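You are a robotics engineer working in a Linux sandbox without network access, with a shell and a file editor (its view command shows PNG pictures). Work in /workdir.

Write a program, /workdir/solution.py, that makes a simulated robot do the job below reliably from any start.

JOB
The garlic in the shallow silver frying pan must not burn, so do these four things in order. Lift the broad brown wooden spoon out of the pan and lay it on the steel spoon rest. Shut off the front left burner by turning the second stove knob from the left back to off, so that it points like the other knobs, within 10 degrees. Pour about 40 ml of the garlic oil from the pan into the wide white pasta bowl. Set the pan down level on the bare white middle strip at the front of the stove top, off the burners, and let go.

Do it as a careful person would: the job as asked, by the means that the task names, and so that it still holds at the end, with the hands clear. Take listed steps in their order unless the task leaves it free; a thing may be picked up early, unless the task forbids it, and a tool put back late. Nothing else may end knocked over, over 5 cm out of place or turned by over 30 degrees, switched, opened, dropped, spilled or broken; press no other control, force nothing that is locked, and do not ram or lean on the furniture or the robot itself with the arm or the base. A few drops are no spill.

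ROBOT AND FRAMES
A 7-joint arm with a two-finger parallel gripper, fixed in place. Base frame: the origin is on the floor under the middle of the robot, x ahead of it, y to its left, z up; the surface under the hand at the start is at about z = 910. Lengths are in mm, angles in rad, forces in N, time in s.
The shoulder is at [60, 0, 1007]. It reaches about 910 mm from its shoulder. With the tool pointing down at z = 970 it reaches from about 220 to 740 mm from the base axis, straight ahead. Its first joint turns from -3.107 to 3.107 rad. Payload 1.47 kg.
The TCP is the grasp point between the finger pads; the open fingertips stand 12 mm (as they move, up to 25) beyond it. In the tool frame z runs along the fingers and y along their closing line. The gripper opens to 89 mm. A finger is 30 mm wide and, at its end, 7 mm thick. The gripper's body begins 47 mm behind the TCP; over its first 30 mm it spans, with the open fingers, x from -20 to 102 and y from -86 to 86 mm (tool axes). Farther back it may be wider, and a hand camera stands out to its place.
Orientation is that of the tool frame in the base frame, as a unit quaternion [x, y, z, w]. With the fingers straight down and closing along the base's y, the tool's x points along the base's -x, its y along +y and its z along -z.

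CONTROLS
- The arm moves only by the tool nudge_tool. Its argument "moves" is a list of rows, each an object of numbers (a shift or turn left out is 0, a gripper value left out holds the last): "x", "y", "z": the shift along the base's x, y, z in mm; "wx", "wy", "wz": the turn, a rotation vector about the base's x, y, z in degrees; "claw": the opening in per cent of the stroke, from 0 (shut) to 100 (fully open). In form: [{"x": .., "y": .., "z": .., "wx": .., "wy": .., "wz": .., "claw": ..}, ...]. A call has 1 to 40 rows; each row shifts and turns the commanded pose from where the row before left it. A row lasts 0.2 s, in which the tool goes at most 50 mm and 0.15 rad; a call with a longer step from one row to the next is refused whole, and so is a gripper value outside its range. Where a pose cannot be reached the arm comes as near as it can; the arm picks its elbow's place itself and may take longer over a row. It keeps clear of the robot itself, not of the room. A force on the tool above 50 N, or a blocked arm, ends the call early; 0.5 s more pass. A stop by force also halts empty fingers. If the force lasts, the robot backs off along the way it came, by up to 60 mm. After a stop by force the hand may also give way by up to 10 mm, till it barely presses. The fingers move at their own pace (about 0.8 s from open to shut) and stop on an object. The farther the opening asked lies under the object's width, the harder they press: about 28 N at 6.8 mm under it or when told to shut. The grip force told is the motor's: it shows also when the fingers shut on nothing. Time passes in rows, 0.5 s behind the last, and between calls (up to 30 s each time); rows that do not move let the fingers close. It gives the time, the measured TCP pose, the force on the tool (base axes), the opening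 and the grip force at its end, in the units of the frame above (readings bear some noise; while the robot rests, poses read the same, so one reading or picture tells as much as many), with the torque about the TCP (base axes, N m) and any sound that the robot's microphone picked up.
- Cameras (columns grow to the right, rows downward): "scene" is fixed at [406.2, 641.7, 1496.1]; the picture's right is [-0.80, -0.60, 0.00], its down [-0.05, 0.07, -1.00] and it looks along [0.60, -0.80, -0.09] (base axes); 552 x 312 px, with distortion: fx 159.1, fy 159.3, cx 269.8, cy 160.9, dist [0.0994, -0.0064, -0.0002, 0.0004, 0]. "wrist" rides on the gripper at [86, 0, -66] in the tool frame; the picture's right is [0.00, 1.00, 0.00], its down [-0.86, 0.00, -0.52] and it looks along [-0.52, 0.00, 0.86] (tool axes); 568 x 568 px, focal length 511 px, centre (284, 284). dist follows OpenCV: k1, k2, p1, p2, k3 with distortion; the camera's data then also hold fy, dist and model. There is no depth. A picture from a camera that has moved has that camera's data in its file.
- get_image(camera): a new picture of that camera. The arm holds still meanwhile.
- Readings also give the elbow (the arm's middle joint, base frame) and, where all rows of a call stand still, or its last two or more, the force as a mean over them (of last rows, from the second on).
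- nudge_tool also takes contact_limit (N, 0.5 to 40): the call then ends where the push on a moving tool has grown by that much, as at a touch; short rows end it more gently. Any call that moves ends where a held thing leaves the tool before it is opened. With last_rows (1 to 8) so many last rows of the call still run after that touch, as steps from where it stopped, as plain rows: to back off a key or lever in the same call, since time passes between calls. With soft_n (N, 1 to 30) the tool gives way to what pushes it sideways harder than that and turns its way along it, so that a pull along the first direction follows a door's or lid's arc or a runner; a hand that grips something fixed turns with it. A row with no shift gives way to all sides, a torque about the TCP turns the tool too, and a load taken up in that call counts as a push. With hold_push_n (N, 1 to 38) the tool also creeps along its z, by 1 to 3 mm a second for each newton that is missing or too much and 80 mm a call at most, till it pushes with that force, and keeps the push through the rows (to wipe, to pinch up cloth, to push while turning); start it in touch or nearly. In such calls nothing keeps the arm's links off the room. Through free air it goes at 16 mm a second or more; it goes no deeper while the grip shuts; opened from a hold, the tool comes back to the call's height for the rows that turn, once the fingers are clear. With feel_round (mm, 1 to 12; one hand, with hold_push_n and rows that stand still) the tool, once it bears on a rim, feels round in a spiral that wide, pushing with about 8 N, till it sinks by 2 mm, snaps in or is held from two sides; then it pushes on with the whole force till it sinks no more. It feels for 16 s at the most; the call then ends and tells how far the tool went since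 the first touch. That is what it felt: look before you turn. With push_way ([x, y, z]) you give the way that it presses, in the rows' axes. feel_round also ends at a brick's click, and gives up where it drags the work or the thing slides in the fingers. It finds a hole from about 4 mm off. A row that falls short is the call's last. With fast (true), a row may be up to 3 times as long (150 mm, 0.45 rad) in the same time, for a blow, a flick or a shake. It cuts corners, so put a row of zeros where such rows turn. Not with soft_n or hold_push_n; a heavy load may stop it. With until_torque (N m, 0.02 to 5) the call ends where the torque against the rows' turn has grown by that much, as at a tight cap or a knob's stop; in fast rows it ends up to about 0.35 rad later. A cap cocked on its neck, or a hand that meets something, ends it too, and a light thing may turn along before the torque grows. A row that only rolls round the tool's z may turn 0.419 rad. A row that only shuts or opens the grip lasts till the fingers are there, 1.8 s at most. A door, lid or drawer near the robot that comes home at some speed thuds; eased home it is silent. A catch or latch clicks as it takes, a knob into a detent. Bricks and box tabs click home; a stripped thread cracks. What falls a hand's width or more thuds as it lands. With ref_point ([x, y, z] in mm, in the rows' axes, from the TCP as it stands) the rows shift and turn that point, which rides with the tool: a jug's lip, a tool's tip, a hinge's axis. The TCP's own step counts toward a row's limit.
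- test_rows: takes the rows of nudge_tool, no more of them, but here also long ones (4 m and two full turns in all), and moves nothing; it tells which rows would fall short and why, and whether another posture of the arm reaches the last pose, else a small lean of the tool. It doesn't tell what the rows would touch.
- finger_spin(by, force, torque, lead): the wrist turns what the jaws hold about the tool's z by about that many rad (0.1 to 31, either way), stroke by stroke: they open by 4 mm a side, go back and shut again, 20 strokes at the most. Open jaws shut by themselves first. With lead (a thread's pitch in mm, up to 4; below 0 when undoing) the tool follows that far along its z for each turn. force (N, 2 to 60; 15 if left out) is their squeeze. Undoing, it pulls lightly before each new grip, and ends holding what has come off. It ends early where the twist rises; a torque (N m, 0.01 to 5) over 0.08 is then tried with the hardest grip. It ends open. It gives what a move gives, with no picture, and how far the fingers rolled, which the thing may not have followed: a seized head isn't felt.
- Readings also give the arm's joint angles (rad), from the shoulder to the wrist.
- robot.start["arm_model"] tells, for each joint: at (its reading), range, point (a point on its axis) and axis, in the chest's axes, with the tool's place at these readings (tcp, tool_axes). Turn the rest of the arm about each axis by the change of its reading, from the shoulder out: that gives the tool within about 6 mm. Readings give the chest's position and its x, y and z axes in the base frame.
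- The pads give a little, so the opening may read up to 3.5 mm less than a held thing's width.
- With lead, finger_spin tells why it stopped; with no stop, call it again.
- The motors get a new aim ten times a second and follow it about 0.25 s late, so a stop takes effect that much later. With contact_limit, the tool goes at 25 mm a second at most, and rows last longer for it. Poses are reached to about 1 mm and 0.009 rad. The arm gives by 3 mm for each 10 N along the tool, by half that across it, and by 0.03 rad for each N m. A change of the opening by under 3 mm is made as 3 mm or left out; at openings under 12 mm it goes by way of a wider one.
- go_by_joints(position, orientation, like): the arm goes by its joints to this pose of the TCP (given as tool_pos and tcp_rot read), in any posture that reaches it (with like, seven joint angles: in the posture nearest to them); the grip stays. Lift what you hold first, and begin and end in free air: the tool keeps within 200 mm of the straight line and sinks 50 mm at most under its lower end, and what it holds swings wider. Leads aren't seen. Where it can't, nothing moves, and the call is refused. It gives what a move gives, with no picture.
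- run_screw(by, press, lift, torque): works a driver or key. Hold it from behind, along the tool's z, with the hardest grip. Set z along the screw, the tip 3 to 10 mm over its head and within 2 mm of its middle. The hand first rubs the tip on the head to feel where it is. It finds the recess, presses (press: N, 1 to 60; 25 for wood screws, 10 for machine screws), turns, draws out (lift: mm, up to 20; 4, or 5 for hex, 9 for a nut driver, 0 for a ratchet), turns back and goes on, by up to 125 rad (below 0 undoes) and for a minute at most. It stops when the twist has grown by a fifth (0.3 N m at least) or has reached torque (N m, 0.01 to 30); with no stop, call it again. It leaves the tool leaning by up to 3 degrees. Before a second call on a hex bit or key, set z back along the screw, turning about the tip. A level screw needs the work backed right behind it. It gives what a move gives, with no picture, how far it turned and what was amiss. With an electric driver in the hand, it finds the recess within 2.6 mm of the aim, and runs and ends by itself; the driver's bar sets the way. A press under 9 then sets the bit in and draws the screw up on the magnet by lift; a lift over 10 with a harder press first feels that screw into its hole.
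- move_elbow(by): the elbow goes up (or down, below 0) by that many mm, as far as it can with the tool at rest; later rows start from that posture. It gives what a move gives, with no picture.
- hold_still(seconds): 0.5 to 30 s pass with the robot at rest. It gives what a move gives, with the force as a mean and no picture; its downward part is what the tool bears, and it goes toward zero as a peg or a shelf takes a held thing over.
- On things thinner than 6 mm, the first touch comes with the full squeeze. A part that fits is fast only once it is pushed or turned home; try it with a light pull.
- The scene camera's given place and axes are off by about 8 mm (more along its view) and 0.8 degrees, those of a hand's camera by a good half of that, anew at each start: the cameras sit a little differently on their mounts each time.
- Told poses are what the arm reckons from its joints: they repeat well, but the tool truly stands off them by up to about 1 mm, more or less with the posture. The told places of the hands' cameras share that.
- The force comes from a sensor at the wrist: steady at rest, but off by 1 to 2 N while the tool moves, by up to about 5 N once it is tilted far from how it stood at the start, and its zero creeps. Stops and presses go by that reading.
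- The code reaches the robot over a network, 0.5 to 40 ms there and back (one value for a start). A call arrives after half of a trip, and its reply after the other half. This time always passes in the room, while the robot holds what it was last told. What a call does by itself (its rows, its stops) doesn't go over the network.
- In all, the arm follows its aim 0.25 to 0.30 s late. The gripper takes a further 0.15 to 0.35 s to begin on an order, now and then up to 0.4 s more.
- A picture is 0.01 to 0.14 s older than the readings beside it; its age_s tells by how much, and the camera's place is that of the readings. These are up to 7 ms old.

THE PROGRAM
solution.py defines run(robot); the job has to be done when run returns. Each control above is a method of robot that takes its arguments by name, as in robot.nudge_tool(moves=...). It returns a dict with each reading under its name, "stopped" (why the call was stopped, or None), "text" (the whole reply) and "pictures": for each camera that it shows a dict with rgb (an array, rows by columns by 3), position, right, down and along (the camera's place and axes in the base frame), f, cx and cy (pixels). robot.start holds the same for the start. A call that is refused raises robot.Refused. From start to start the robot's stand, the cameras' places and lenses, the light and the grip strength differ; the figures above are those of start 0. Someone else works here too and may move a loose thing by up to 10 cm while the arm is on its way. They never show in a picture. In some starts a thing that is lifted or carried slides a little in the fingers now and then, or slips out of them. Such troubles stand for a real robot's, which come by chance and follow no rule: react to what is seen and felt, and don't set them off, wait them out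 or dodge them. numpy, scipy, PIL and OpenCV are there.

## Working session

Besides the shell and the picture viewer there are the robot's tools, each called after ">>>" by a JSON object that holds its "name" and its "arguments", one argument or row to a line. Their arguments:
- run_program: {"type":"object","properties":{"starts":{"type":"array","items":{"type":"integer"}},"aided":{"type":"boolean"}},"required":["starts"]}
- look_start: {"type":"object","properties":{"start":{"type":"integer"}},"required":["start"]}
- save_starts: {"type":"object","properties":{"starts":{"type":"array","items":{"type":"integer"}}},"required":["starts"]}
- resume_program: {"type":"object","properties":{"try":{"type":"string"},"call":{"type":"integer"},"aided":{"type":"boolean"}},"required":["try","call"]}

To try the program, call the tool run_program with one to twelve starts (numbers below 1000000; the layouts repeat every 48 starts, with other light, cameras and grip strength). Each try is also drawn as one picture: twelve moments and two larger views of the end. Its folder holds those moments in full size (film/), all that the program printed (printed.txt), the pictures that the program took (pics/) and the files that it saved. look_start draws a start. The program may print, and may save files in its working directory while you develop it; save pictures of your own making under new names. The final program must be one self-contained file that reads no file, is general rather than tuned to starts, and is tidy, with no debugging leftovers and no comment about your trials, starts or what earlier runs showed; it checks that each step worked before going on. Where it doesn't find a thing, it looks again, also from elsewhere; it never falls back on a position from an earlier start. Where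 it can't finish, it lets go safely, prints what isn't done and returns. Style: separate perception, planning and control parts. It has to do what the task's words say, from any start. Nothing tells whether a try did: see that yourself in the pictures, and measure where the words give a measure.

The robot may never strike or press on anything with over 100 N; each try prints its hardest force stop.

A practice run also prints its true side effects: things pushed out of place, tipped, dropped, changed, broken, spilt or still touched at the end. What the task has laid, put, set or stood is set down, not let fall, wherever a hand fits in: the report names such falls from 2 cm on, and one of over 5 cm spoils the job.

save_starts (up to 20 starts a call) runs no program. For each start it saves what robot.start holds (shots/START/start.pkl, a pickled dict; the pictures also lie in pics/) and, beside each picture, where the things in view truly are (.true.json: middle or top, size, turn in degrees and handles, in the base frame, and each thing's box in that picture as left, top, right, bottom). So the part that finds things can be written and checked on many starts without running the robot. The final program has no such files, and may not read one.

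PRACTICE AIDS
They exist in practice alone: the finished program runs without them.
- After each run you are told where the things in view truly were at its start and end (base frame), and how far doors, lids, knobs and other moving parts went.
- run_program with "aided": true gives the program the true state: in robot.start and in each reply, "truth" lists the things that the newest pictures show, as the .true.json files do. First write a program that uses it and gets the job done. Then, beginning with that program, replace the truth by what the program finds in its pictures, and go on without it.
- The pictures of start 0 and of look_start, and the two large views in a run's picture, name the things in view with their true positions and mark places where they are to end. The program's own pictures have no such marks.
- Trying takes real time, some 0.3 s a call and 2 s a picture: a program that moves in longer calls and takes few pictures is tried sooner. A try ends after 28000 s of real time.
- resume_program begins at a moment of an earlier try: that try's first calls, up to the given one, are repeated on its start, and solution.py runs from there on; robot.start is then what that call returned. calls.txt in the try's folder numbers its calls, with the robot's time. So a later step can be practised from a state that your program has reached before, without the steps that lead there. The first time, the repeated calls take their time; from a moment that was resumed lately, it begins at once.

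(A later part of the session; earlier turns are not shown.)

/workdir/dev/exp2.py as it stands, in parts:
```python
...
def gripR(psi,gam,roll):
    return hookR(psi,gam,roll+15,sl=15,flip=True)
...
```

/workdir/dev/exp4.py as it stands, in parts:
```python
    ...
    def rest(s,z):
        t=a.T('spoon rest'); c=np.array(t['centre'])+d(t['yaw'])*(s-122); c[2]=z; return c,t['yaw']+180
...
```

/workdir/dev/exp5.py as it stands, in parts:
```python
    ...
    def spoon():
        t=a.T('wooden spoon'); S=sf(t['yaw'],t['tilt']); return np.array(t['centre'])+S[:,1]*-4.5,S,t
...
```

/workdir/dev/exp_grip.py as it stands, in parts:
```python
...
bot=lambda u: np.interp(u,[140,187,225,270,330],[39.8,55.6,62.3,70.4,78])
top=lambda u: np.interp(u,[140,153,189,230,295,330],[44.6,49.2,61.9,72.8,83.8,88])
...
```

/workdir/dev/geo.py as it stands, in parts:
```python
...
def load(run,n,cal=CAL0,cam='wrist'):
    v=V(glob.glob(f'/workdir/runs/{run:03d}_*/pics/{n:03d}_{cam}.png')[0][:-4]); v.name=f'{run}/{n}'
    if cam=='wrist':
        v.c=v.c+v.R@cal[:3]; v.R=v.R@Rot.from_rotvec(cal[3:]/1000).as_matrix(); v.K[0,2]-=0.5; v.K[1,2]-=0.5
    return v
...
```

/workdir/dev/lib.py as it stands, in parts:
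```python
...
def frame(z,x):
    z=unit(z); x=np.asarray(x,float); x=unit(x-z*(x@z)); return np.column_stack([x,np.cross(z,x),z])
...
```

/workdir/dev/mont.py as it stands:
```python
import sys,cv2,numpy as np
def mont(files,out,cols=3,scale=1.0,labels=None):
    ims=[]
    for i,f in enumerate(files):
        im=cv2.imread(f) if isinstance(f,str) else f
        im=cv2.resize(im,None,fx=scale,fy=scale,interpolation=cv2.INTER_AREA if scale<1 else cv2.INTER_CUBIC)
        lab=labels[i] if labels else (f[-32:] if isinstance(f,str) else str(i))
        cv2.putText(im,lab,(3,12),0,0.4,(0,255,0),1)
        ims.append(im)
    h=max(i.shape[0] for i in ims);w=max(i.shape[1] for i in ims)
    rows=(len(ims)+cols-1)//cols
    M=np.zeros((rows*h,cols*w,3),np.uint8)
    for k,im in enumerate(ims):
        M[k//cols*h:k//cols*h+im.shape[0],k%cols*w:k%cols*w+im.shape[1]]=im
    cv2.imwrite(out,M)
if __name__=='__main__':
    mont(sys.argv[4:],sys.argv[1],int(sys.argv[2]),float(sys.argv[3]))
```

View /tmp/m.png

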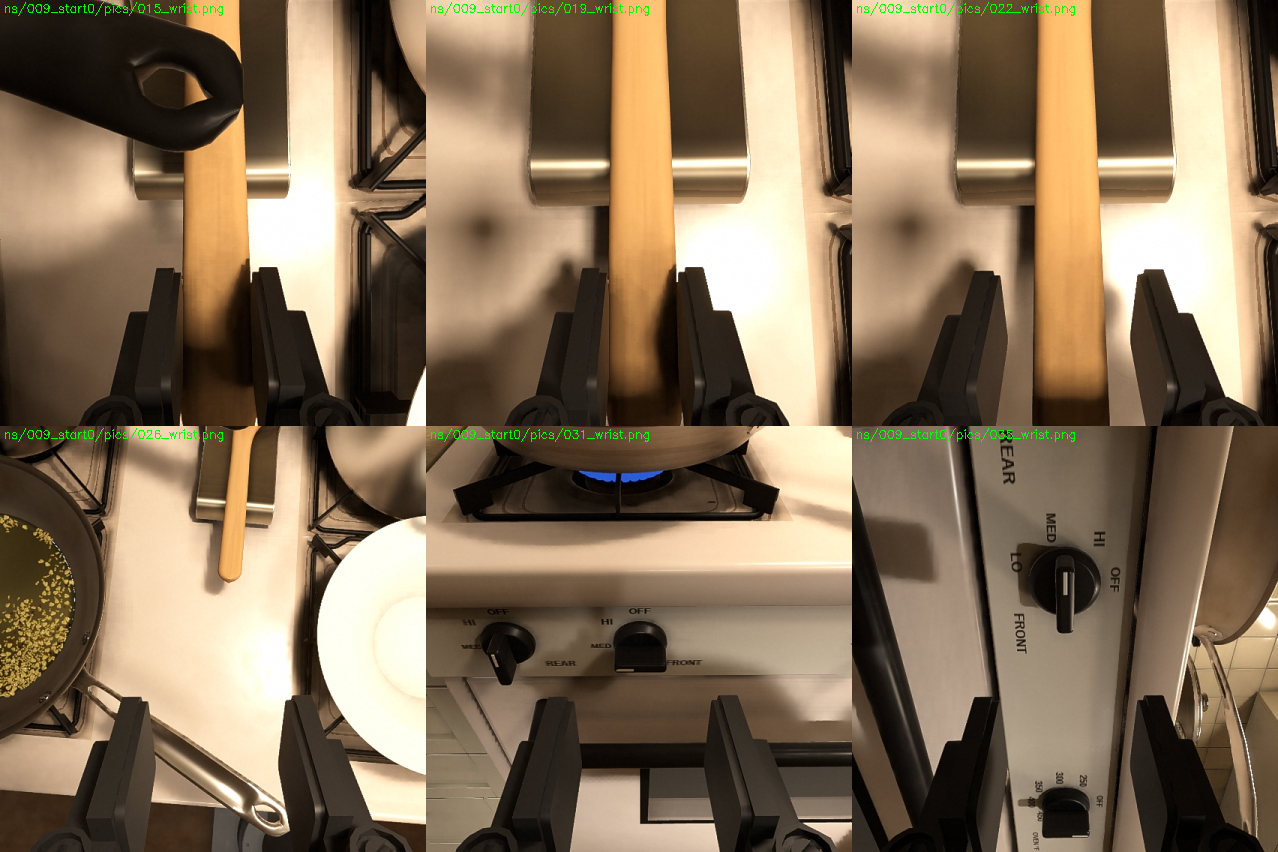

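```bash
mkdir -p /workdir/dev/src; cd /workdir/dev/src; cat > a_base.py <<'E'
"""Take the spoon out of the pan, shut off the burner, pour 40 ml of oil, set the pan down.

Parts: geometry, the shapes of the things, perception, planning, control, the job.
Lengths are in mm and angles in degrees unless a name says otherwise.
"""
import itertools

import cv2
import numpy as np
from scipy.ndimage import map_coordinates
from scipy.optimize import least_squares
from scipy.spatial.transform import Rotation


class Trouble(Exception):
    """A step cannot be finished."""


# ======================================================================== geometry

X, Y, Z = np.eye(3)


def unit(v):
    return np.asarray(v, float) / np.linalg.norm(v)


def heading(yaw, rise=0.0):
    yaw, rise = np.radians([yaw, rise])
    return np.array([np.cos(yaw) * np.cos(rise), np.sin(yaw) * np.cos(rise), np.sin(rise)])


def wrapped(angle):
    return (angle + 180.0) % 360.0 - 180.0


def spin(axis, angle):
    return Rotation.from_rotvec(unit(axis) * np.radians(angle)).as_matrix()


def axes(z, x):
    """The rotation with this z axis and an x axis as near as can be to the given one."""
    z = unit(z)
    x = unit(x - z * (x @ z))
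    return np.column_stack([x, np.cross(z, x), z])


class Pose:
    """A rigid placement: a position and a rotation matrix."""

    def __init__(self, p=(0, 0, 0), R=np.eye(3)):
        self.p = np.array(p, float)
        self.R = np.array(R, float)

    @staticmethod
    def of(p, yaw=0.0, pitch=0.0, roll=0.0):
        """x points along yaw and rises by pitch; roll lifts the y side."""
        return Pose(p, spin(Z, yaw) @ spin(Y, -pitch) @ spin(X, roll))

    def __matmul__(self, other):
        return Pose(self(other.p), self.R @ other.R)

    def __call__(self, points):
        return np.asarray(points, float) @ self.R.T + self.p

    def inverse(self):
        return Pose(-self.R.T @ self.p, self.R.T)

    def shifted(self, by):
        return Pose(self.p + by, self.R)

    def turned(self, axis, angle, about=None):
        about = self.p if about is None else about
        R = spin(axis, angle)
        return Pose(about + R @ (self.p - about), R @ self.R)

    def pinned(self, point, place):
        """The same attitude, with a point of its own frame at the given place."""
        return Pose(place - self.R @ point, self.R)

    def step_to(self, other):
        """Shift and rotation vector (degrees) that lead to the other pose."""
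        return other.p - self.p, Rotation.from_matrix(other.R @ self.R.T).as_rotvec(degrees=True)

    def gap_to(self, other):
        return tuple(np.linalg.norm(part) for part in self.step_to(other))

    def towards(self, other, share):
        shift, turn = self.step_to(other)
        return Pose(self.p + share * shift, Rotation.from_rotvec(share * turn, degrees=True).as_matrix() @ self.R)

    @property
    def yaw(self):
        return np.degrees(np.arctan2(self.R[1, 0], self.R[0, 0]))

    @property
    def pitch(self):
        return np.degrees(np.arcsin(np.clip(self.R[2, 0], -1, 1)))

    @property
    def lean(self):
        return np.degrees(np.arccos(np.clip(self.R[2, 2], -1, 1)))


E
cat > d_plan.py <<'E'
# ======================================================================== planning

def look_pose(target, yaw, rise, distance):
    """Tool pose that puts the camera at a distance from the target, in the given direction."""
    away = heading(yaw, rise)
    down = heading(yaw, rise - 90)
    camera = Pose(target + distance * away, np.column_stack([np.cross(down, -away), down, -away]))
    return camera @ CAMERA_MOUNT.inverse()


def scan_pose(azimuth):
    return look_pose(heading(azimuth) * 590 + Z * (SURFACE_Z + 40), azimuth + 180, 62, 540)


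def scan_posture(azimuth):
    return [np.radians(azimuth), -0.7, 0.0, 1.4, 0.0, 0.9, 0.0]


def stove_look(stove, target, yaw, rise, distance):
    """A look given in the stove's frame."""
    return look_pose(stove(target), stove.yaw + yaw, rise, distance)


def survey_looks(stove):
    """Looks from several sides at the pan, the spoon, the rest and the bowl."""
    return [stove_look(stove, *look) for look in (
        ((-120, -70, 70), -12, 52, 370),
        ((-200, 120, 40), -5, 72, 470),
        ((-370, 25, 20), 15, 50, 440),
        ((-140, -140, 60), 45, 72, 440),
        ((-120, -70, 80), 90, 54, 340))]


def overhead_looks(stove, place):
    """Two looks from above at a place on the stove top."""
    return [look_pose(place, stove.yaw + yaw, rise, 420) for yaw, rise in ((0, 58), (40, 72))]


def spoon_grasp(spoon, along, depth):
    """Pinch of the handle's edges, the fingers' lowest corner so deep under a point along it."""
    tool = Pose(R=axes(-heading(0, SPOON_GRIP_SLANT), Z))
    return Pose.of(spoon.p, spoon.yaw, spoon.pitch) @ tool.pinned(FINGER_CORNER, np.array([along, 0, -depth]))


def rest_place(rest, past_curl, height, yaw=0.0, pitch=0.0):
    """Spoon pose with its tip so far past the rest's curl and so high over the stove top."""
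    attitude = Pose.of((0, 0, 0), rest.yaw + yaw, pitch)
    aside = np.tan(np.radians(yaw)) * (REST_DISH_AT - past_curl)
    return attitude.pinned(SPOON_TIP, rest([-past_curl, aside, height]))


def knob_grasp(knob, angle):
    """Fingers along the knob's axis, on either side of its bar."""
    out = knob.R[:, 0]
    return Pose(knob.p + out * KNOB_GRIP_OUT, axes(-out, spin(out, angle) @ Z))


def pan_grasp(pan, roll=PAN_GRIP_ROLL):
    """Hook grip from the side: one finger under the handle, the other on it, farther out."""
    along, side, up = heading(0, 15), -Y, heading(0, 105)
    z = -(np.sin(np.radians(75)) * side + np.cos(np.radians(75)) * along)
    level = axes(z, -along)
    R = spin(z, -np.sign(np.cross(z, level[:, 0]) @ -up) * (roll + 15)) @ level
    return pan @ Pose(PAN_GRIP_AT - 7 * z, R)


def pour_pose(stove, bowl, tilt, aside=0.0, back=0.0, height=25.0):
    """Pan pose with its lip over the bowl's middle, or off it by so much."""
    yaw = stove.yaw + POUR_YAW
    lip = bowl.p + Z * (BOWL_HEIGHT + height) - stove.R[:, 1] * aside - heading(yaw) * back
    return Pose.of((0, 0, 0), yaw, tilt).pinned(PAN_LIP, lip)


def next_tilt(tilt, poured):
    """Tilt for the next pour, from what the last tilt gave."""
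    kept = np.interp(tilt, POUR_TILTS, POUR_KEPT)
    missing = WANTED_ML - poured if poured > 6 else 24
    return float(np.interp(missing - kept, -POUR_KEPT, POUR_TILTS))


E
cat > e_arm.py <<'E'
# ======================================================================== control

class Arm:
    """Smooth moves of the tool, or of a thing that it holds."""

    ROW_SECONDS = 0.2
    MOST_ROWS = 39

    def __init__(self, robot):
        self.robot = robot
        self.note(robot.start)

    def note(self, reply):
        self.pose = Pose(reply["tool_pos"], Rotation.from_quat(reply["tcp_rot"]).as_matrix())
        self.joints = np.array(reply["joint angles"])
        self.width = reply["gripper_width"]
        self.force = np.array(reply["ft_force"])
        self.time = reply["t"]
        return reply.get("stopped")

    def picture(self):
        reply = self.robot.get_image(camera="wrist")
        self.note(reply)
        return reply["pictures"]["wrist"]

    def wait(self, seconds):
        self.note(self.robot.hold_still(seconds=seconds))

    def jaws(self, width):
        self.note(self.robot.nudge_tool(moves=[{"claw": self.per_cent(width)}]))

    @staticmethod
    def per_cent(width):
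        return float(np.clip(100 * width / JAW_STROKE, 0, 100))

    def jump(self, pose, posture):
        """Go by the joints, to the posture nearest to the given one. Tells whether it arrived."""
        try:
            self.note(self.robot.go_by_joints(
                position=pose.p.tolist(), orientation=Rotation.from_matrix(pose.R).as_quat().tolist(),
                like=[float(q) for q in posture]))
        except self.robot.Refused:
            return False
        return self.pose.gap_to(pose)[0] < 15

    def sample(self, path, hold, speed, turn_rate, ramp):
        """Tool poses, one a row, along the path of the held frame, speeding up and slowing down."""
        grip = hold.inverse()
        path = [self.pose @ hold] + list(path)
        spans = []
        for a, b in zip(path, path[1:]):
            shift, turn = a.gap_to(b)
            spans.append(max(shift / speed, (a @ grip).gap_to(b @ grip)[0] / speed, turn / turn_rate, 1e-3))
        marks = np.r_[0, np.cumsum(spans)]
        for count in itertools.count(1):
            times = (np.arange(count) + 0.5) * self.ROW_SECONDS
            pace = np.minimum(1, np.minimum(times, times[::-1]) / ramp) * self.ROW_SECONDS
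            if pace.sum() >= marks[-1]:
                break
        places = np.interp(np.cumsum(pace) * marks[-1] / pace.sum(), marks, np.arange(len(path)))
        legs = np.minimum(places.astype(int), len(spans) - 1)
        return [path[leg].towards(path[leg + 1], place - leg) @ grip for leg, place in zip(legs, places)], legs

    def attempt(self, path, hold=Pose(), speed=220.0, turn_rate=38.0, ramp=0.3, width=None, **limits):
        """Follow the path once. Gives why it stopped early, if it did, and the part still to go."""
        path = list(path)
        while path:
            poses, legs = self.sample(path, hold, speed, turn_rate, ramp)
            remainder = []
            if len(poses) > self.MOST_ROWS:
                cut = self.MOST_ROWS - int(ramp / self.ROW_SECONDS) - 2
                remainder = path[legs[cut]:]
                path = path[:legs[cut]] + [poses[cut] @ hold]
                poses, legs = self.sample(path, hold, speed, turn_rate, ramp)
            rows = [dict(zip(("x", "y", "z", "wx", "wy", "wz"), np.r_[a.step_to(b)].tolist()))
                    for a, b in zip([self.pose] + poses, poses)]
            if width is not None:
                rows[0]["claw"] = self.per_cent(width)
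            stopped = self.note(self.robot.nudge_tool(moves=rows + [{"x": 0.0}], **limits))
            if stopped:
                reached = np.argmin([np.dot(self.pose.gap_to(pose), (1, 3)) for pose in poses])
                return stopped, path[legs[reached]:] + remainder
            path = remainder
        return None, []

    def move(self, *path, **manner):
        """Follow the path to its end; go on after a stop unless the tool has met something."""
        for _ in range(4):
            stopped, path = self.attempt(path, **manner)
            if not stopped:
                return
            if "force" in stopped:
                break
        raise Trouble("the arm stopped: " + stopped)

    def feel(self, pose, newtons, **manner):
        """Move slowly towards the pose. Tells whether the tool touched something on the way."""
        return bool(self.attempt([pose], speed=22.0, ramp=0.1, contact_limit=newtons, **manner)[0])


E
cd /workdir; python3 - <<'E'
import sys; sys.path.insert(0,'dev')
from exp2 import *
print(gripR(0,75,33).round(3)); print((bot(189)+top(237))/2)
import json
d=json.load(open('start0/pics/000_wrist.json')); print(d)
E
grep -n "blocked\|left the tool" -r runs/03*/calls.txt runs/03*/printed.txt | head -5; head -c 1500 runs/040_start8/calls.txt
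```

```text
[[-0.82  0.52 -0.25]
 [-0.17  0.19  0.97]
 [ 0.55  0.83 -0.07]]
64.96862348178138
{'position': [58.3, -431.0, 1257.7], 'right': [0.0004, 1.0, -0.0003], 'down': [0.8559, -0.0002, 0.5171], 'along': [0.5171, -0.0005, -0.8559], 'f': 510.9, 'cx': 284.0, 'cy': 284.0, 'age_s': 0.031}
runs/031_start8/printed.txt:2:[10 spoon] STOP stopped in row 5: the held thing left the tool; the commanded pose is now the measured one
1 2.9 s go_by_joints
2 4.5 s nudge_tool
3 6.2 s nudge_tool
4 7.2 s nudge_tool
5 8.0 s nudge_tool
6 9.7 s nudge_tool
7 11.1 s nudge_tool
8 11.1 s get_image
9 12.1 s nudge_tool
10 13.0 s nudge_tool
11 14.0 s nudge_tool
12 14.9 s nudge_tool
13 15.9 s nudge_tool
14 16.9 s nudge_tool
15 16.9 s get_image
16 19.9 s nudge_tool
17 20.8 s nudge_tool
18 20.8 s get_image
19 22.8 s nudge_tool
20 24.8 s nudge_tool
21 26.3 s nudge_tool
22 28.1 s nudge_tool
23 28.1 s get_image
24 28.1 s get_image
25 29.5 s nudge_tool
26 30.5 s nudge_tool
```

```bash
cd /workdir/dev/src; cat > b_shapes.py <<'E'
# ======================================================================== the robot and the things

WANTED_ML = 40.0
SURFACE_Z = 914.0

JAW_STROKE = 89.0
FINGER_CORNER = np.array([-15.0, 0.0, 24.5])
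CAMERA_MOUNT = Pose((87, 0, -67), axes(np.array([-0.517, 0, 0.856]), Y))

GRATE_HEIGHT = 20.0
BOWL_HEIGHT = 45.0
PAN_LIP = np.array([-135.0, 0.0, 46.0])
PAN_GRIP_AT = np.array([213.0, 0.0, 65.0])
PAN_GRIP_ROLL = 32.4
SPOON_TIP = np.array([-152.5, 0.0, 0.0])
SPOON_GRIP_SLANT = 34.0
REST_DISH_AT = 205.0
KNOB_GRIP_OUT = 9.0
POUR_YAW = 12.0
POUR_TILTS = np.array([26.0, 32.5, 33.9, 35.6, 37.6, 39.8, 41.0, 45.6, 55.0])
POUR_KEPT = np.array([125.0, 77.0, 66.0, 56.0, 46.0, 33.0, 26.0, 13.0, 0.0])


E
python3 - <<'E'
s=open('d_plan.py').read()
a=s.index('    along, side, up = heading(0, 15)'); b=s.index('    return pan @ Pose(PAN_GRIP_AT')
s=s[:a]+'    z = heading(104.5, -3.8)\n'+s[b:].replace("7 * z, R)","7 * z, spin(z, roll) @ axes(z, -X))")
s=s.replace('''def look_pose(target, yaw, rise, distance):''','''def look_pose(target, yaw, rise, distance, roll=0.0):''').replace("down = heading(yaw, rise - 90)","down = spin(away, roll) @ heading(yaw, rise - 90)")
s=s.replace('''def stove_look(stove, target, yaw, rise, distance):''','''def stove_look(stove, target, yaw, *rest):''').replace("stove.yaw + yaw, rise, distance)\n\n\ndef survey","stove.yaw + yaw, *rest)\n\n\ndef survey")
s=s.replace('''def scan_posture(azimuth):
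    return [np.radians(azimuth), -0.7, 0.0, 1.4, 0.0, 0.9, 0.0]
''','''def posture(pose, kind):
    """Joint angles to stay near: the arm turned towards the wrist, the rest as is usual for the kind of work."""
    wrist = pose(-Z * (0 if kind == "over" else 270))
    facing = np.arctan2(wrist[1], wrist[0])
    return {"over": [facing, -0.6, 0.0, 1.5, 0.0, 0.9, 0.0],
            "knob": [facing, 0.0, 0.0, 2.2, -1.6, 1.4, 0.0],
            "pan": [facing - 0.6, -0.3, 0.4, 2.6, -1.6, 1.4, 1.2]}[kind]
''')
open('d_plan.py','w').write(s)
E
cd /workdir; cat > dev/collect.py <<'E'
"""truth-driven run with the planned looks; records views with truth"""
import sys,pickle
exec(''.join(open(f'/workdir/dev/src/{n}.py').read() for n in ('a_base','b_shapes','d_plan','e_arm')))
def run(robot,pour=(36,),spill=False):
    rec=[]; last={}
    class A(Arm):
        def note(s,r):
            last.update(r); st=super().note(r)
            if st and not any(k in st for k in('torque grew','force on the tool ch')): print('STOP',s.time,st[:90])
            return st
    arm=A(robot)
    def T(n): return [t for t in last['truth'] if t['name']==n][0]
    def see(tag):
        pic=arm.picture(); rec.append(dict(tag=tag,pic=pic,truth=last['truth'],tool=(arm.pose.p,arm.pose.R),w=arm.width,t=arm.time,q=arm.joints))
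    def look(p,tag):
        arm.move(p); g=arm.pose.gap_to(p)
        if g[0]>3: print('short',tag,np.round(g))
        see(tag)
    def spoon():
        t=T('wooden spoon'); S=Pose.of(t['centre'],t['yaw'],t['tilt']); return S@Pose((0,-4.5,0))
    def pan():
        t=T('frying pan'); c=np.array(t['centre']); h=np.array(t['handles'][0])-c
        return Pose.of(c,t['yaw'],np.degrees(np.arcsin(h[2]/np.linalg.norm(h)))-10.9).pinned(np.array([101.5,0,44]),c)
    rec.append(dict(tag='start',pic=robot.start['pictures']['wrist'],truth=last['truth'],tool=(arm.pose.p,arm.pose.R),w=arm.width,t=0))
    try:
        stove=Pose.of(np.array(T('stove middle strip')['top'])+[0,128,0],90)
        az=np.degrees(np.arctan2(arm.pose.p[1],arm.pose.p[0]))
        p=scan_pose(az); arm.jump(p,posture(p,'over')); see('scan0'); look(scan_pose(-58),'scan1')
        for i,p in enumerate(survey_looks(stove)): look(p,f'survey{i}')
        print('surveyed',arm.time)
        S=spoon(); t=T('spoon rest'); rest=Pose.of(np.array(t['centre'])*[1,1,0]+Z*914+heading(t['yaw']+180)*122,t['yaw']+180)
        g=spoon_grasp(S,120,7); n=S.R[:,2]
        arm.move(g.shifted(n*90),width=32); see('prespoon')
        arm.move(g.shifted(n*14)); touched=arm.feel(g,3); piv=S([5,0,0])
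        g2=spoon_grasp(S.turned(Z,12,piv),120,22)
        arm.move(g.turned(Z,12,piv),speed=50); t2=arm.feel(g2,4); S2=spoon()
        arm.jaws(0); S3=spoon(); hold=arm.pose.inverse()@S3; print('spoon',touched,t2,arm.width,last['grip_force'],np.round(S2.p-S.p),S2.yaw,np.round(S3.p-S.p),S3.yaw,'hold',hold.p.round(1),(Pose.of((0,0,0))@hold).R[:,0].round(3))
        see('spoon_shut')
        arm.move(S3.shifted(Z*70),hold=hold,speed=90); see('spoon_up')
        arm.move(rest_place(rest,-15,90,7,17),hold=hold,speed=140,turn_rate=30); see('spoon_stage')
        arm.move(rest_place(rest,40,84,7,14),rest_place(rest,130,70,7,11),rest_place(rest,264,55,7,7),hold=hold,speed=140,turn_rate=25); see('spoon_over')
        h2=arm.pose.inverse()@spoon(); print('slide',np.round(hold.gap_to(h2),1))
        arm.move(rest_place(rest,264,32,7,3),hold=hold,speed=60); t3=arm.feel(rest_place(rest,264,17,7,3)@hold.inverse(),2.5); S4=spoon()
        arm.jaws(42); arm.move(arm.pose@Pose((20,0,-85)),speed=120); see('laid'); S5=spoon(); print('laid',t3,stove.inverse()(S4.p).round(),stove.inverse()(S5.p).round(),S5.yaw,S5.pitch,'end',stove.inverse()(S5([152,0,0])).round(),arm.time)
        arm.move(arm.pose.shifted(Z*60+stove.R[:,0]*40),stove_look(stove,(-330,30,30),12,55,400)); see('laid2')
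        p=stove_look(stove,(2,-130,-76),0,32,400,90); print(arm.jump(p,posture(p,'knob')),arm.joints.round(2)); see('knobs')
        knob=Pose.of(stove([22,-204,-76]),90)
        look(look_pose(knob.p,90,14,210,90),'knob1')
        g=knob_grasp(knob,90); arm.move(g.shifted(knob.R[:,0]*55),width=27); see('knob2')
        arm.move(g.shifted(knob.R[:,0]*24)); arm.feel(g,5); arm.jaws(0); w=arm.width
        arm.attempt([arm.pose.turned(knob.R[:,0],-96)],turn_rate=30,until_torque=0.4); print('knob',w,T('front left burner knob')['now'],arm.time)
        arm.jaws(32); arm.move(arm.pose.shifted(knob.R[:,0]*90)); see('knob3')
        arm.move(arm.pose.shifted(Z*260+knob.R[:,0]*20),width=60)
        P=pan(); p=stove_look(stove,(-130,-150,60),0,58,430); print(arm.jump(p,posture(p,'over')),arm.joints.round(2)); see('pan0')
        look(stove_look(stove,(-130,-130,60),40,72,430),'pan1'); look(stove_look(stove,(-190,130,40),10,72,450),'bowl')
        bowl=Pose(np.array(T('pasta bowl')['centre'])*[1,1,0]+Z*934)
        g=pan_grasp(P,PAN_GRIP_ROLL-12).shifted(Z*3); p=(g@Pose((0,0,-130))).shifted(Z*30)
        arm.move(stove_look(stove,(-60,-130,60),0,55,380))
        print(arm.jump(p,posture(p,'pan')),arm.joints.round(2)); arm.jaws(53); see('prepan0')
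        arm.move(g@Pose((0,0,-50))); see('prepan1'); arm.move(g@Pose((0,0,-32))); t4=arm.feel(g,5); arm.move(pan_grasp(P),turn_rate=15); see('pan_in'); arm.jaws(0); see('pan_shut')
        hold=arm.pose.inverse()@P; slow=dict(speed=70,turn_rate=12,ramp=0.7)
        arm.move(P.shifted(Z*15),hold=hold,speed=15); see('pan_lift'); print('pan',t4,arm.width,last['grip_force'],arm.force,round(pan().pitch,1)); hold=arm.pose.inverse()@pan()
        out,right=stove.R[:,0],stove.R[:,1]
        viewp=Pose.of(bowl.p-285*right+10*out+Z*51,stove.yaw+35); via=Pose.of(stove([-123,-19,106]),stove.yaw+20)
        arm.move(P.shifted(Z*65+out*12),viewp,hold=hold,**slow); see('bowl0'); hold=arm.pose.inverse()@pan()
        for b in pour:
            arm.move(via,pour_pose(stove,bowl,18,60,25,61),pour_pose(stove,bowl,27,0,0,28),hold=hold,**slow); see('prepour'); hold=arm.pose.inverse()@pan()
            arm.move(pour_pose(stove,bowl,b-1.5,height=22),hold=hold,speed=30,turn_rate=6); hold=arm.pose.inverse()@pan()
            arm.move(pour_pose(stove,bowl,b,height=22),hold=hold,speed=30,turn_rate=4); arm.wait(3); see('pour'); print('pour',b,round(pan().pitch,1),arm.width)
            arm.move(pour_pose(stove,bowl,25,0,0,34),pour_pose(stove,bowl,18,60,25,61),via,viewp,hold=hold,**slow); arm.wait(1); see('bowl1'); hold=arm.pose.inverse()@pan()
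        def low(a,dz,r): return Pose.of(stove([-107.5,-a,dz]),stove.yaw+31).turned(out,-r)
        if spill:
            for b in (25,45,55,62,68,72): arm.move(Pose.of((0,0,0),100,b).pinned(PAN_LIP,stove([-173,-49,66])),hold=hold,**slow); hold=arm.pose.inverse()@pan()
            arm.wait(8); return
        arm.move(low(36,62,0),low(36,32,5),hold=hold,**slow); see('low'); hold=arm.pose.inverse()@pan().turned(out,-5,pan()([101,0,44]))
        arm.move(low(36,17,5),low(9,10,4),low(0,4,0),hold=hold,speed=25,turn_rate=6); see('low2'); print('low',stove.inverse()(pan().p).round(),arm.width)
        arm.move(low(0,0.5,0),hold=hold,speed=10); w=arm.width
        for k in (3.5,7,12): arm.jaws(w+k)
        P=pan(); g=pan_grasp(P,PAN_GRIP_ROLL-12).shifted(Z*3); arm.move(g,width=55,turn_rate=12,speed=20); see('released')
        arm.move(g@Pose((0,0,-75)),speed=60); arm.move(arm.pose.shifted(Z*220)); print('end',stove.inverse()(pan().p).round(),pan().yaw,T('frying pan')['tilt'],arm.time)
        p=stove_look(stove,(-130,20,40),0,65,480); arm.jump(p,posture(p,'over')); see('end0'); look(stove_look(stove,(-160,60,40),30,75,450),'end1')
    except Trouble as e: print('TROUBLE',e)
    finally: pickle.dump(rec,open('rec.pkl','wb'))
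E
cat > solution.py <<'E'
import sys; sys.path.insert(0,'/workdir/dev')
import collect
def run(robot): collect.run(robot,(35.5,39))
E
python3 - <<'E'
import sys; sys.path.insert(0,'/workdir/dev')
from collect import *
print(pan_grasp(Pose()).R.round(2), CAMERA_MOUNT.R.round(2))
st=Pose.of((281,-307,914),90)
print(stove_look(st,(2,-130,-76),0,32,400,90).R.round(2),knob_grasp(st,90).R.round(2))
print(Pose.of((0,0,0),121).turned(st.R[:,0],-5)([[0,0,0],[52,86,0]]).round(1))
print(spoon_grasp(Pose(),120,22).R.round(2),spoon_grasp(Pose(),120,22).p)
E
```

```text
[[-0.82  0.52 -0.25]
 [-0.17  0.19  0.97]
 [ 0.55  0.83 -0.07]] [[ 0.   -0.86 -0.52]
 [ 1.    0.    0.  ]
 [ 0.   -0.52  0.86]]
[[ 0.86 -0.    0.52]
 [ 0.44 -0.53 -0.73]
 [ 0.27  0.85 -0.45]] [[ 1. -0. -0.]
 [-0.  0. -1.]
 [ 0.  1. -0.]]
[[   0.     0.     0. ]
 [-100.1    0.3   -8.8]]
[[-0.56  0.   -0.83]
 [ 0.    1.    0.  ]
 [ 0.83  0.   -0.56]] [131.92352698   0.           4.13578972]
```

>>> {"name": "run_program", "arguments": {
  "starts": [5],
  "aided": true
}}

```text
start 5: the program crashed; ended at 0 s after 2 calls; force stops 0; side effects: none; picture: runs/043_start5/film.png
truly, at the start (base frame, mm): wooden spoon middle [369.0, -452.0, 985.0], turned 147.0 degrees; spoon rest middle [252.0, -711.0, 930.0], turned -91.0 degrees; front left burner knob middle [485.0, -303.0, 838.0], turned to 90.0 degrees (shut 0.0, open 165.0); frying pan middle [408.0, -429.0, 978.0], turned 152.0 degrees; pasta bowl middle [62.0, -469.0, 956.0], turned 180.0 degrees; stove middle strip top [281.0, -435.0, 914.0], turned 180.0 degrees; burner grate middle [62.0, -473.0, 922.0], turned 180.0 degrees; stock pot lid middle [62.0, -699.0, 1094.0], turned -90.0 degrees; back right burner knob middle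 [-19.0, -303.0, 838.0], turned to 0.0 degrees (shut 0.0, open 165.0); front right burner knob middle [81.0, -303.0, 838.0], turned to 0.0 degrees (shut 0.0, open 165.0)
truly, at the end (base frame, mm): wooden spoon middle [369.0, -452.0, 985.0], turned 147.0 degrees; spoon rest middle [252.0, -711.0, 930.0], turned -91.0 degrees; front left burner knob middle [485.0, -303.0, 838.0], turned to 90.0 degrees (shut 0.0, open 165.0); frying pan middle [408.0, -429.0, 978.0], turned 152.0 degrees; pasta bowl middle [62.0, -469.0, 956.0], turned 180.0 degrees; stove middle strip top [281.0, -435.0, 914.0], turned 180.0 degrees; burner grate middle [62.0, -473.0, 922.0], turned 180.0 degrees; stock pot lid middle [62.0, -699.0, 1094.0], turned -90.0 degrees; back right burner knob middle [-19.0, -303.0, 838.0], turned to 0.0 degrees (shut 0.0, open 165.0); front right burner knob middle [81.0, -303.0, 838.0], turned to 0.0 degrees (shut 0.0, open 165.0)
truly, parts that move: front left burner knob turns from 0 (shut) to 165 (open) degrees: 90 at the start, 90 to 90 on the way, 90 at the end; back right burner knob turns from 0 (shut) to 165 (open) degrees: 0 at the start, 0 to 0 on the way, 0 at the end; front right burner knob turns from 0 (shut) to 165 (open) degrees: 0 at the start, 0 to 0 on the way, 0 at the end
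Traceback (most recent call last):
  File "solution.py", line 3, in run
    def run(robot): collect.run(robot,(35.5,39))
                    ~~~~~~~~~~~^^^^^^^^^^^^^^^^^
  File "/workdir/dev/collect.py", line 28, in run
    p=scan_pose(az); arm.jump(p,posture(p,'over')); see('scan0'); look(scan_pose(-58),'scan1')
                                                    ~~~^^^^^^^^^
  File "/workdir/dev/collect.py", line 14, in see
    pic=arm.picture(); rec.append(dict(tag=tag,pic=pic,truth=last['truth'],tool=(arm.pose.p,arm.pose.R),w=arm.width,t=arm.time,q=arm.joints))
  File "<string>", line 232, in picture
  File "/workdir/dev/collect.py", line 8, in note
    last.update(r); st=super().note(r)
                       ~~~~~~~~~~~~^^^
  File "<string>", line 223, in note
KeyError: 'tool_pos'
```

```bash
cd /workdir; python3 - <<'E'
s=open('dev/src/e_arm.py').read()
s=s.replace('''        reply = self.robot.get_image(camera="wrist")
        self.note(reply)
        return reply["pictures"]["wrist"]''','''        return self.robot.get_image(camera="wrist")["pictures"]["wrist"]''')
open('dev/src/e_arm.py','w').write(s)
s=open('dev/collect.py').read()
s=s.replace("pic=arm.picture(); rec","r=robot.get_image(camera='wrist'); pic=r['pictures']['wrist']; last['truth']=r['truth']; rec")
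s=s.replace("def T(n): return [t for t in last['truth'] if t['name']==n][0]","""known={}
    def T(n):
        for t in last['truth']: known[t['name']]=t
        if not any(t['name']==n for t in last['truth']): print('unseen',n)
        return known[n]""")
open('dev/collect.py','w').write(s)
E
```

```text
(no output)
```

>>> {"name": "run_program", "arguments": {
  "starts": [5],
  "aided": true
}}

```text
start 5: the program ran to its end; ended at 168 s after 105 calls; force stops 0; side effects: none; picture: runs/044_start5/film.png
truly, at the start (base frame, mm): wooden spoon middle [369.0, -452.0, 985.0], turned 147.0 degrees; spoon rest middle [252.0, -711.0, 930.0], turned -91.0 degrees; front left burner knob middle [485.0, -303.0, 838.0], turned to 90.0 degrees (shut 0.0, open 165.0); frying pan middle [408.0, -429.0, 978.0], turned 152.0 degrees; pasta bowl middle [62.0, -469.0, 956.0], turned 180.0 degrees; stove middle strip top [281.0, -435.0, 914.0], turned 180.0 degrees; burner grate middle [62.0, -473.0, 922.0], turned 180.0 degrees; stock pot lid middle [62.0, -699.0, 1094.0], turned -90.0 degrees; back right burner knob middle [-19.0, -303.0, 838.0], turned to 0.0 degrees (shut 0.0, open 165.0); front right burner knob middle [81.0, -303.0, 838.0], turned to 0.0 degrees (shut 0.0, open 165.0)
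truly, at the end (base frame, mm): wooden spoon middle [237.0, -701.0, 944.0], turned 96.0 degrees; spoon rest middle [252.0, -711.0, 930.0], turned -91.0 degrees; front left burner knob middle [485.0, -303.0, 838.0], turned to -0.0 degrees (shut 0.0, open 165.0); frying pan middle [230.0, -327.0, 958.0], turned 120.0 degrees; pasta bowl middle [62.0, -469.0, 956.0], turned 180.0 degrees; stove middle strip top [281.0, -435.0, 914.0], turned 180.0 degrees; burner grate middle [62.0, -473.0, 922.0], turned 180.0 degrees; stock pot lid middle [62.0, -699.0, 1094.0], turned -90.0 degrees
truly, parts that move: front left burner knob turns from 0 (shut) to 165 (open) degrees: 90 at the start, -0 to 90.1 on the way, -0 at the end; back right burner knob turns from 0 (shut) to 165 (open) degrees: 0 at the start, 0 to 0 on the way, 0 at the end; front right burner knob turns from 0 (shut) to 165 (open) degrees: 0 at the start, 0 to 0 on the way, 0 at the end; oven knob turns from 0 (shut) to 265 (open) degrees: 0 at the start, 0 to 0 on the way, 0 at the end; back left burner knob turns from 0 (shut) to 165 (open) degrees: 0 at the start, 0 to 0 on the way, 0 at the end; oven door turns from 0 (shut) to 88 (open) degrees: -0 at the start, -0 to -0 on the way, -0 at the end
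surveyed 15.9
spoon False False 21.6 20.0 [ 2. -6. -1.] 154.0 [ 4.  0. -1.] 159.0 hold [ 71.8  -0.6 114.5] [-0.571 -0.005 -0.821]
slide [2.6 0.6]
laid True [-394.   40.   30.] [-394.   40.   30.] 96.00000000000001 3.0000000000000004 end [-243.   55.   38.] 42.0
True [ 0.56 -0.82 -0.05  2.92 -1.23  1.28  0.77]
knob 9.6 -0.0 61.1
True [-1.31 -0.7   0.83  2.09 -0.52  1.03  1.26]
True [-0.48 -0.26  0.47  2.6  -1.31  1.57  1.16]
pan False 39.1 20.3 [-0.5 -0.1 -9.4] -0.3
pour 35.5 35.6 40.0
pour 39 38.6 42.8
low [-106.   -0.    1.] 43.6
end [-108.    0.   -1.] 119.99999999999999 0 164.2
```

```bash
cd /workdir; ls runs/044_start5; cat > dev/rec.py <<'E'
import pickle,glob,cv2,numpy as np,sys
sys.path.insert(0,'/workdir/dev')
from mont import mont
def load(run): return pickle.load(open(glob.glob(f'/workdir/runs/{run}*/rec.pkl')[0],'rb'))
if __name__=='__main__':
    R=load(sys.argv[1]); a,b=int(sys.argv[2]),int(sys.argv[3])
    mont([r['pic']['rgb'][...,::-1].copy() for r in R[a:b]],'/tmp/m.png',int(sys.argv[4]),float(sys.argv[5]),[f"{a+i} {r['tag']} t={r['t']}" for i,r in enumerate(R[a:b])])
E
python3 dev/rec.py 044 0 20 5 0.5
```

```text
calls.txt
film
film.png
pics
printed.txt
rec.pkl
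solution.py
```

View /tmp/m.png

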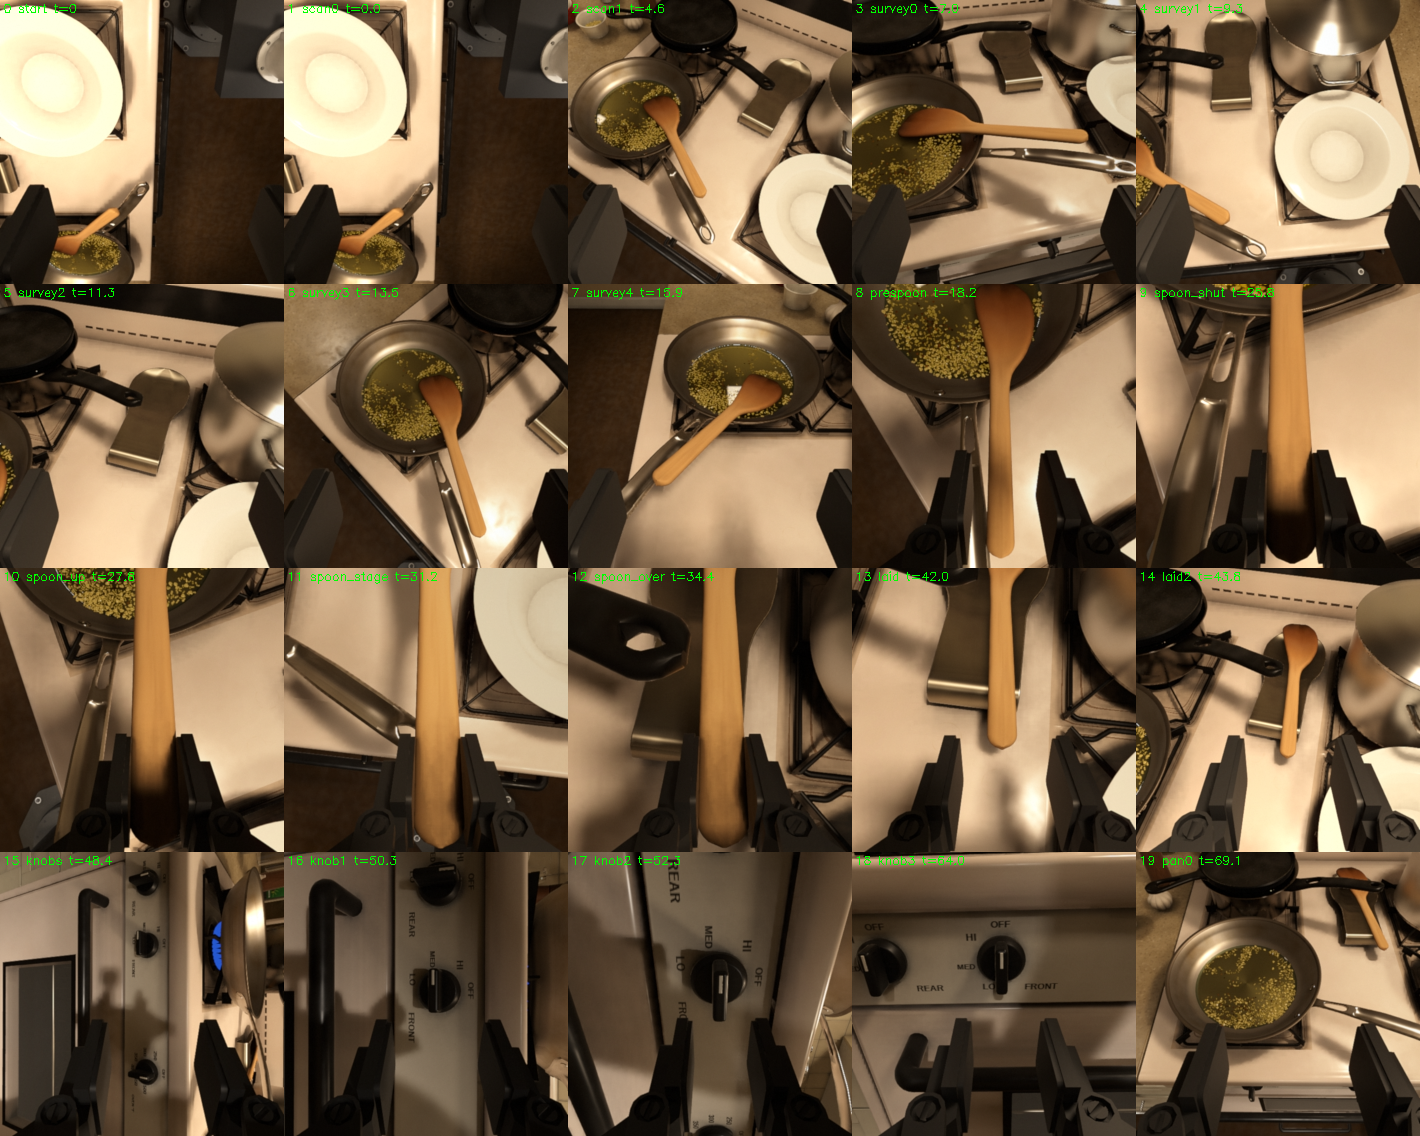

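```bash
cd /workdir; python3 dev/rec.py 044 20 40 5 0.5; head -3 runs/044_start5/calls.txt; python3 - <<'E'
import pickle,numpy as np
for s in list(range(0,51)):
    d=pickle.load(open(f'/workdir/shots/{s}/start.pkl','rb')); p=d['tool_pos']
    if s<24: print(s,p,round(np.degrees(np.arctan2(p[1],p[0]))),np.round(d['joint angles'],1))
E
```

```text
1 0.0 s get_image
2 4.6 s nudge_tool
3 4.6 s get_image
0 [145.3, -431.2, 1190.7] -71 [-1.4 -0.  -0.   1.4  0.   1.7  1.8]
1 [256.6, -191.6, 1275.6] -37 [-0.6 -0.4 -0.1  1.5 -0.   2.1  2.4]
2 [149.4, -284.2, 1268.7] -62 [-1.2 -0.4 -0.   1.5 -0.   2.   1.9]
3 [351.7, -171.4, 1268.5] -26 [-0.7 -0.2  0.1  1.4  0.   2.   2.6]
4 [197.5, -349.2, 1224.6] -61 [-1.2 -0.2  0.   1.5  0.   1.8  1.9]
5 [9.6, -319.6, 1270.3] -88 [-1.7 -0.3 -0.   1.4 -0.   2.   1.4]
6 [290.7, -135.9, 1280.4] -25 [-0.7 -0.4  0.1  1.5  0.   2.1  2.6]
7 [389.1, -44.3, 1247.5] -6 [-1.7 -0.7  0.8  1.5  0.6  2.1  2.4]
8 [176.6, -378.2, 1190.9] -65 [-1.3 -0.2  0.   1.6  0.   1.7  1.9]
9 [222.7, -230.7, 1276.1] -46 [-0.9 -0.4 -0.   1.5 -0.   2.   2.2]
10 [1.6, -320.0, 1272.9] -90 [-1.8 -0.3  0.   1.4  0.   2.   1.4]
11 [269.5, -376.2, 1191.0] -54 [-1.1 -0.1 -0.   1.5  0.   1.7  2.1]
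12 [191.6, -342.6, 1234.1] -61 [-1.2 -0.2 -0.   1.5 -0.   1.9  1.9]
13 [392.9, -125.3, 1233.7] -18 [-0.7 -0.3  0.3  1.5  0.1  1.9  2.7]
14 [281.8, -258.9, 1190.7] -43 [-0.3 -0.4 -0.4  1.8 -0.1  1.8  2.4]
15 [343.2, -273.4, 1237.4] -39 [-0.4 -0.1 -0.3  1.4 -0.   1.9  2.4]
16 [202.8, -334.1, 1236.9] -59 [-1.2 -0.2  0.   1.5  0.   1.9  2. ]
17 [309.3, -241.2, 1264.0] -38 [-0.5 -0.2 -0.2  1.4 -0.   2.   2.4]
18 [355.7, -103.7, 1253.7] -16 [-0.7 -0.4  0.2  1.5  0.1  2.   2.7]
19 [100.9, -304.7, 1290.1] -72 [-1.5 -0.3  0.   1.3  0.   2.1  1.7]
20 [18.8, -365.5, 1235.9] -87 [-1.7 -0.2 -0.   1.5 -0.   1.9  1.5]
21 [-18.1, -391.4, 1211.2] -93 [-1.8 -0.2  0.   1.5  0.   1.8  1.4]
22 [274.8, -259.9, 1237.9] -43 [-0.9 -0.3 -0.   1.6 -0.   1.9  2.3]
23 [174.4, -350.8, 1239.3] -64 [-1.2 -0.2 -0.   1.5 -0.   1.9  1.9]
```

View /tmp/m.png

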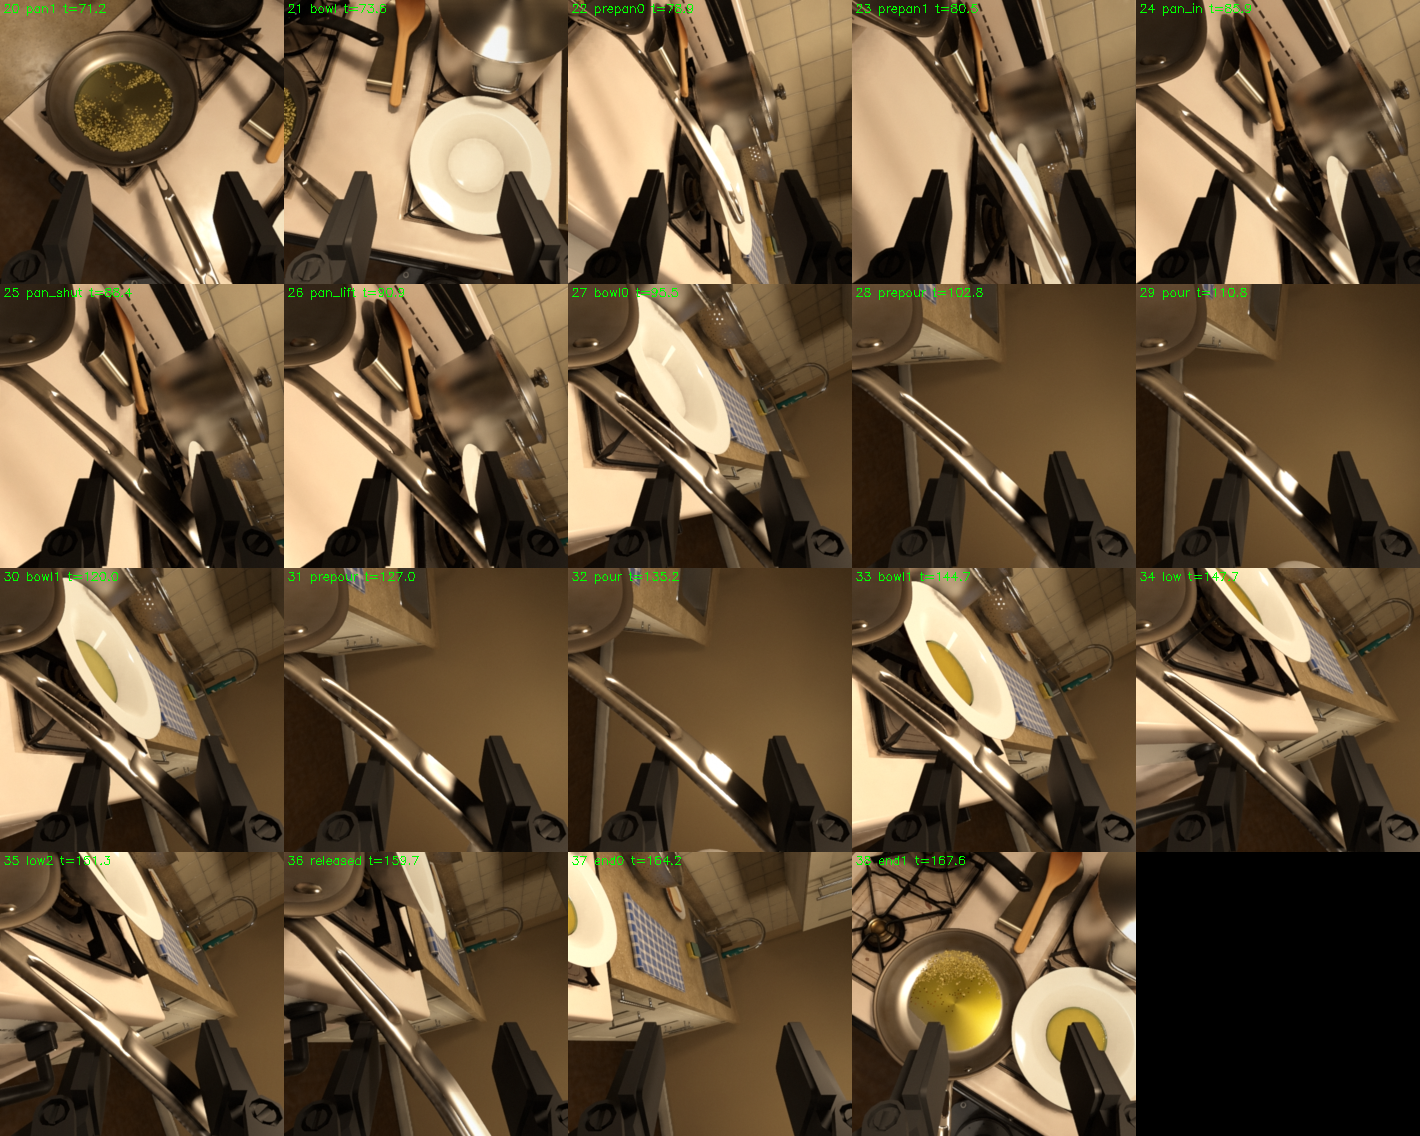

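```bash
cd /workdir; python3 - <<'E'
s=open('dev/collect.py').read()
s=s.replace("    arm=A(robot)\n","""    orig=robot.go_by_joints
    class RB:
        Refused=robot.Refused; start=robot.start
        def __getattr__(s,n): return getattr(robot,n)
        def go_by_joints(s,**k):
            try: return orig(**k)
            except robot.Refused as e: print('refused',str(e)[:150]); raise
    arm=A(RB())
    def jump(p,q):
        if not arm.jump(p,q): arm.move(p)
""")
s=s.replace("print(arm.jump(p,posture(p,'knob')),arm.joints.round(2))","jump(p,posture(p,'knob'))").replace("print(arm.jump(p,posture(p,'over')),arm.joints.round(2))","jump(p,posture(p,'over'))").replace("print(arm.jump(p,posture(p,'pan')),arm.joints.round(2))","jump(p,posture(p,'pan'))").replace("arm.jump(p,posture(p,'over'))","jump(p,posture(p,'over'))")
s=s.replace(",7,17)",",5,17)").replace(",7,14)",",5,14)").replace(",7,11)",",5,11)").replace(",7,7)",",5,7)").replace(",7,3)",",5,3)")
s=s.replace("arm.move(arm.pose.shifted(Z*260+knob.R[:,0]*20),width=60)","arm.move(arm.pose.shifted(Z*260+knob.R[:,0]*20),width=89)").replace("arm.move(arm.pose.shifted(Z*220));","arm.move(arm.pose.shifted(Z*220),width=89);")
s=s.replace("arm.move(arm.pose.shifted(Z*60+stove.R[:,0]*40),stove_look(stove,(-330,30,30),12,55,400))","arm.move(arm.pose.shifted(Z*60+stove.R[:,0]*40),stove_look(stove,(-330,30,30),12,55,400),width=89)")
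s=s.replace("    def see(tag):\n","    def see(tag):\n        if spill: return\n")
s=s.replace("print('surveyed',arm.time)","pass").replace(",'hold',hold.p.round(1),(Pose.of((0,0,0))@hold).R[:,0].round(3))",")").replace("S5.yaw,S5.pitch,","round(S5.yaw),").replace("S2.yaw","round(S2.yaw)").replace("S3.yaw","round(S3.yaw)").replace("pan().yaw,","round(pan().yaw),")
open('dev/collect.py','w').write(s)
E
```

```text
(no output)
```

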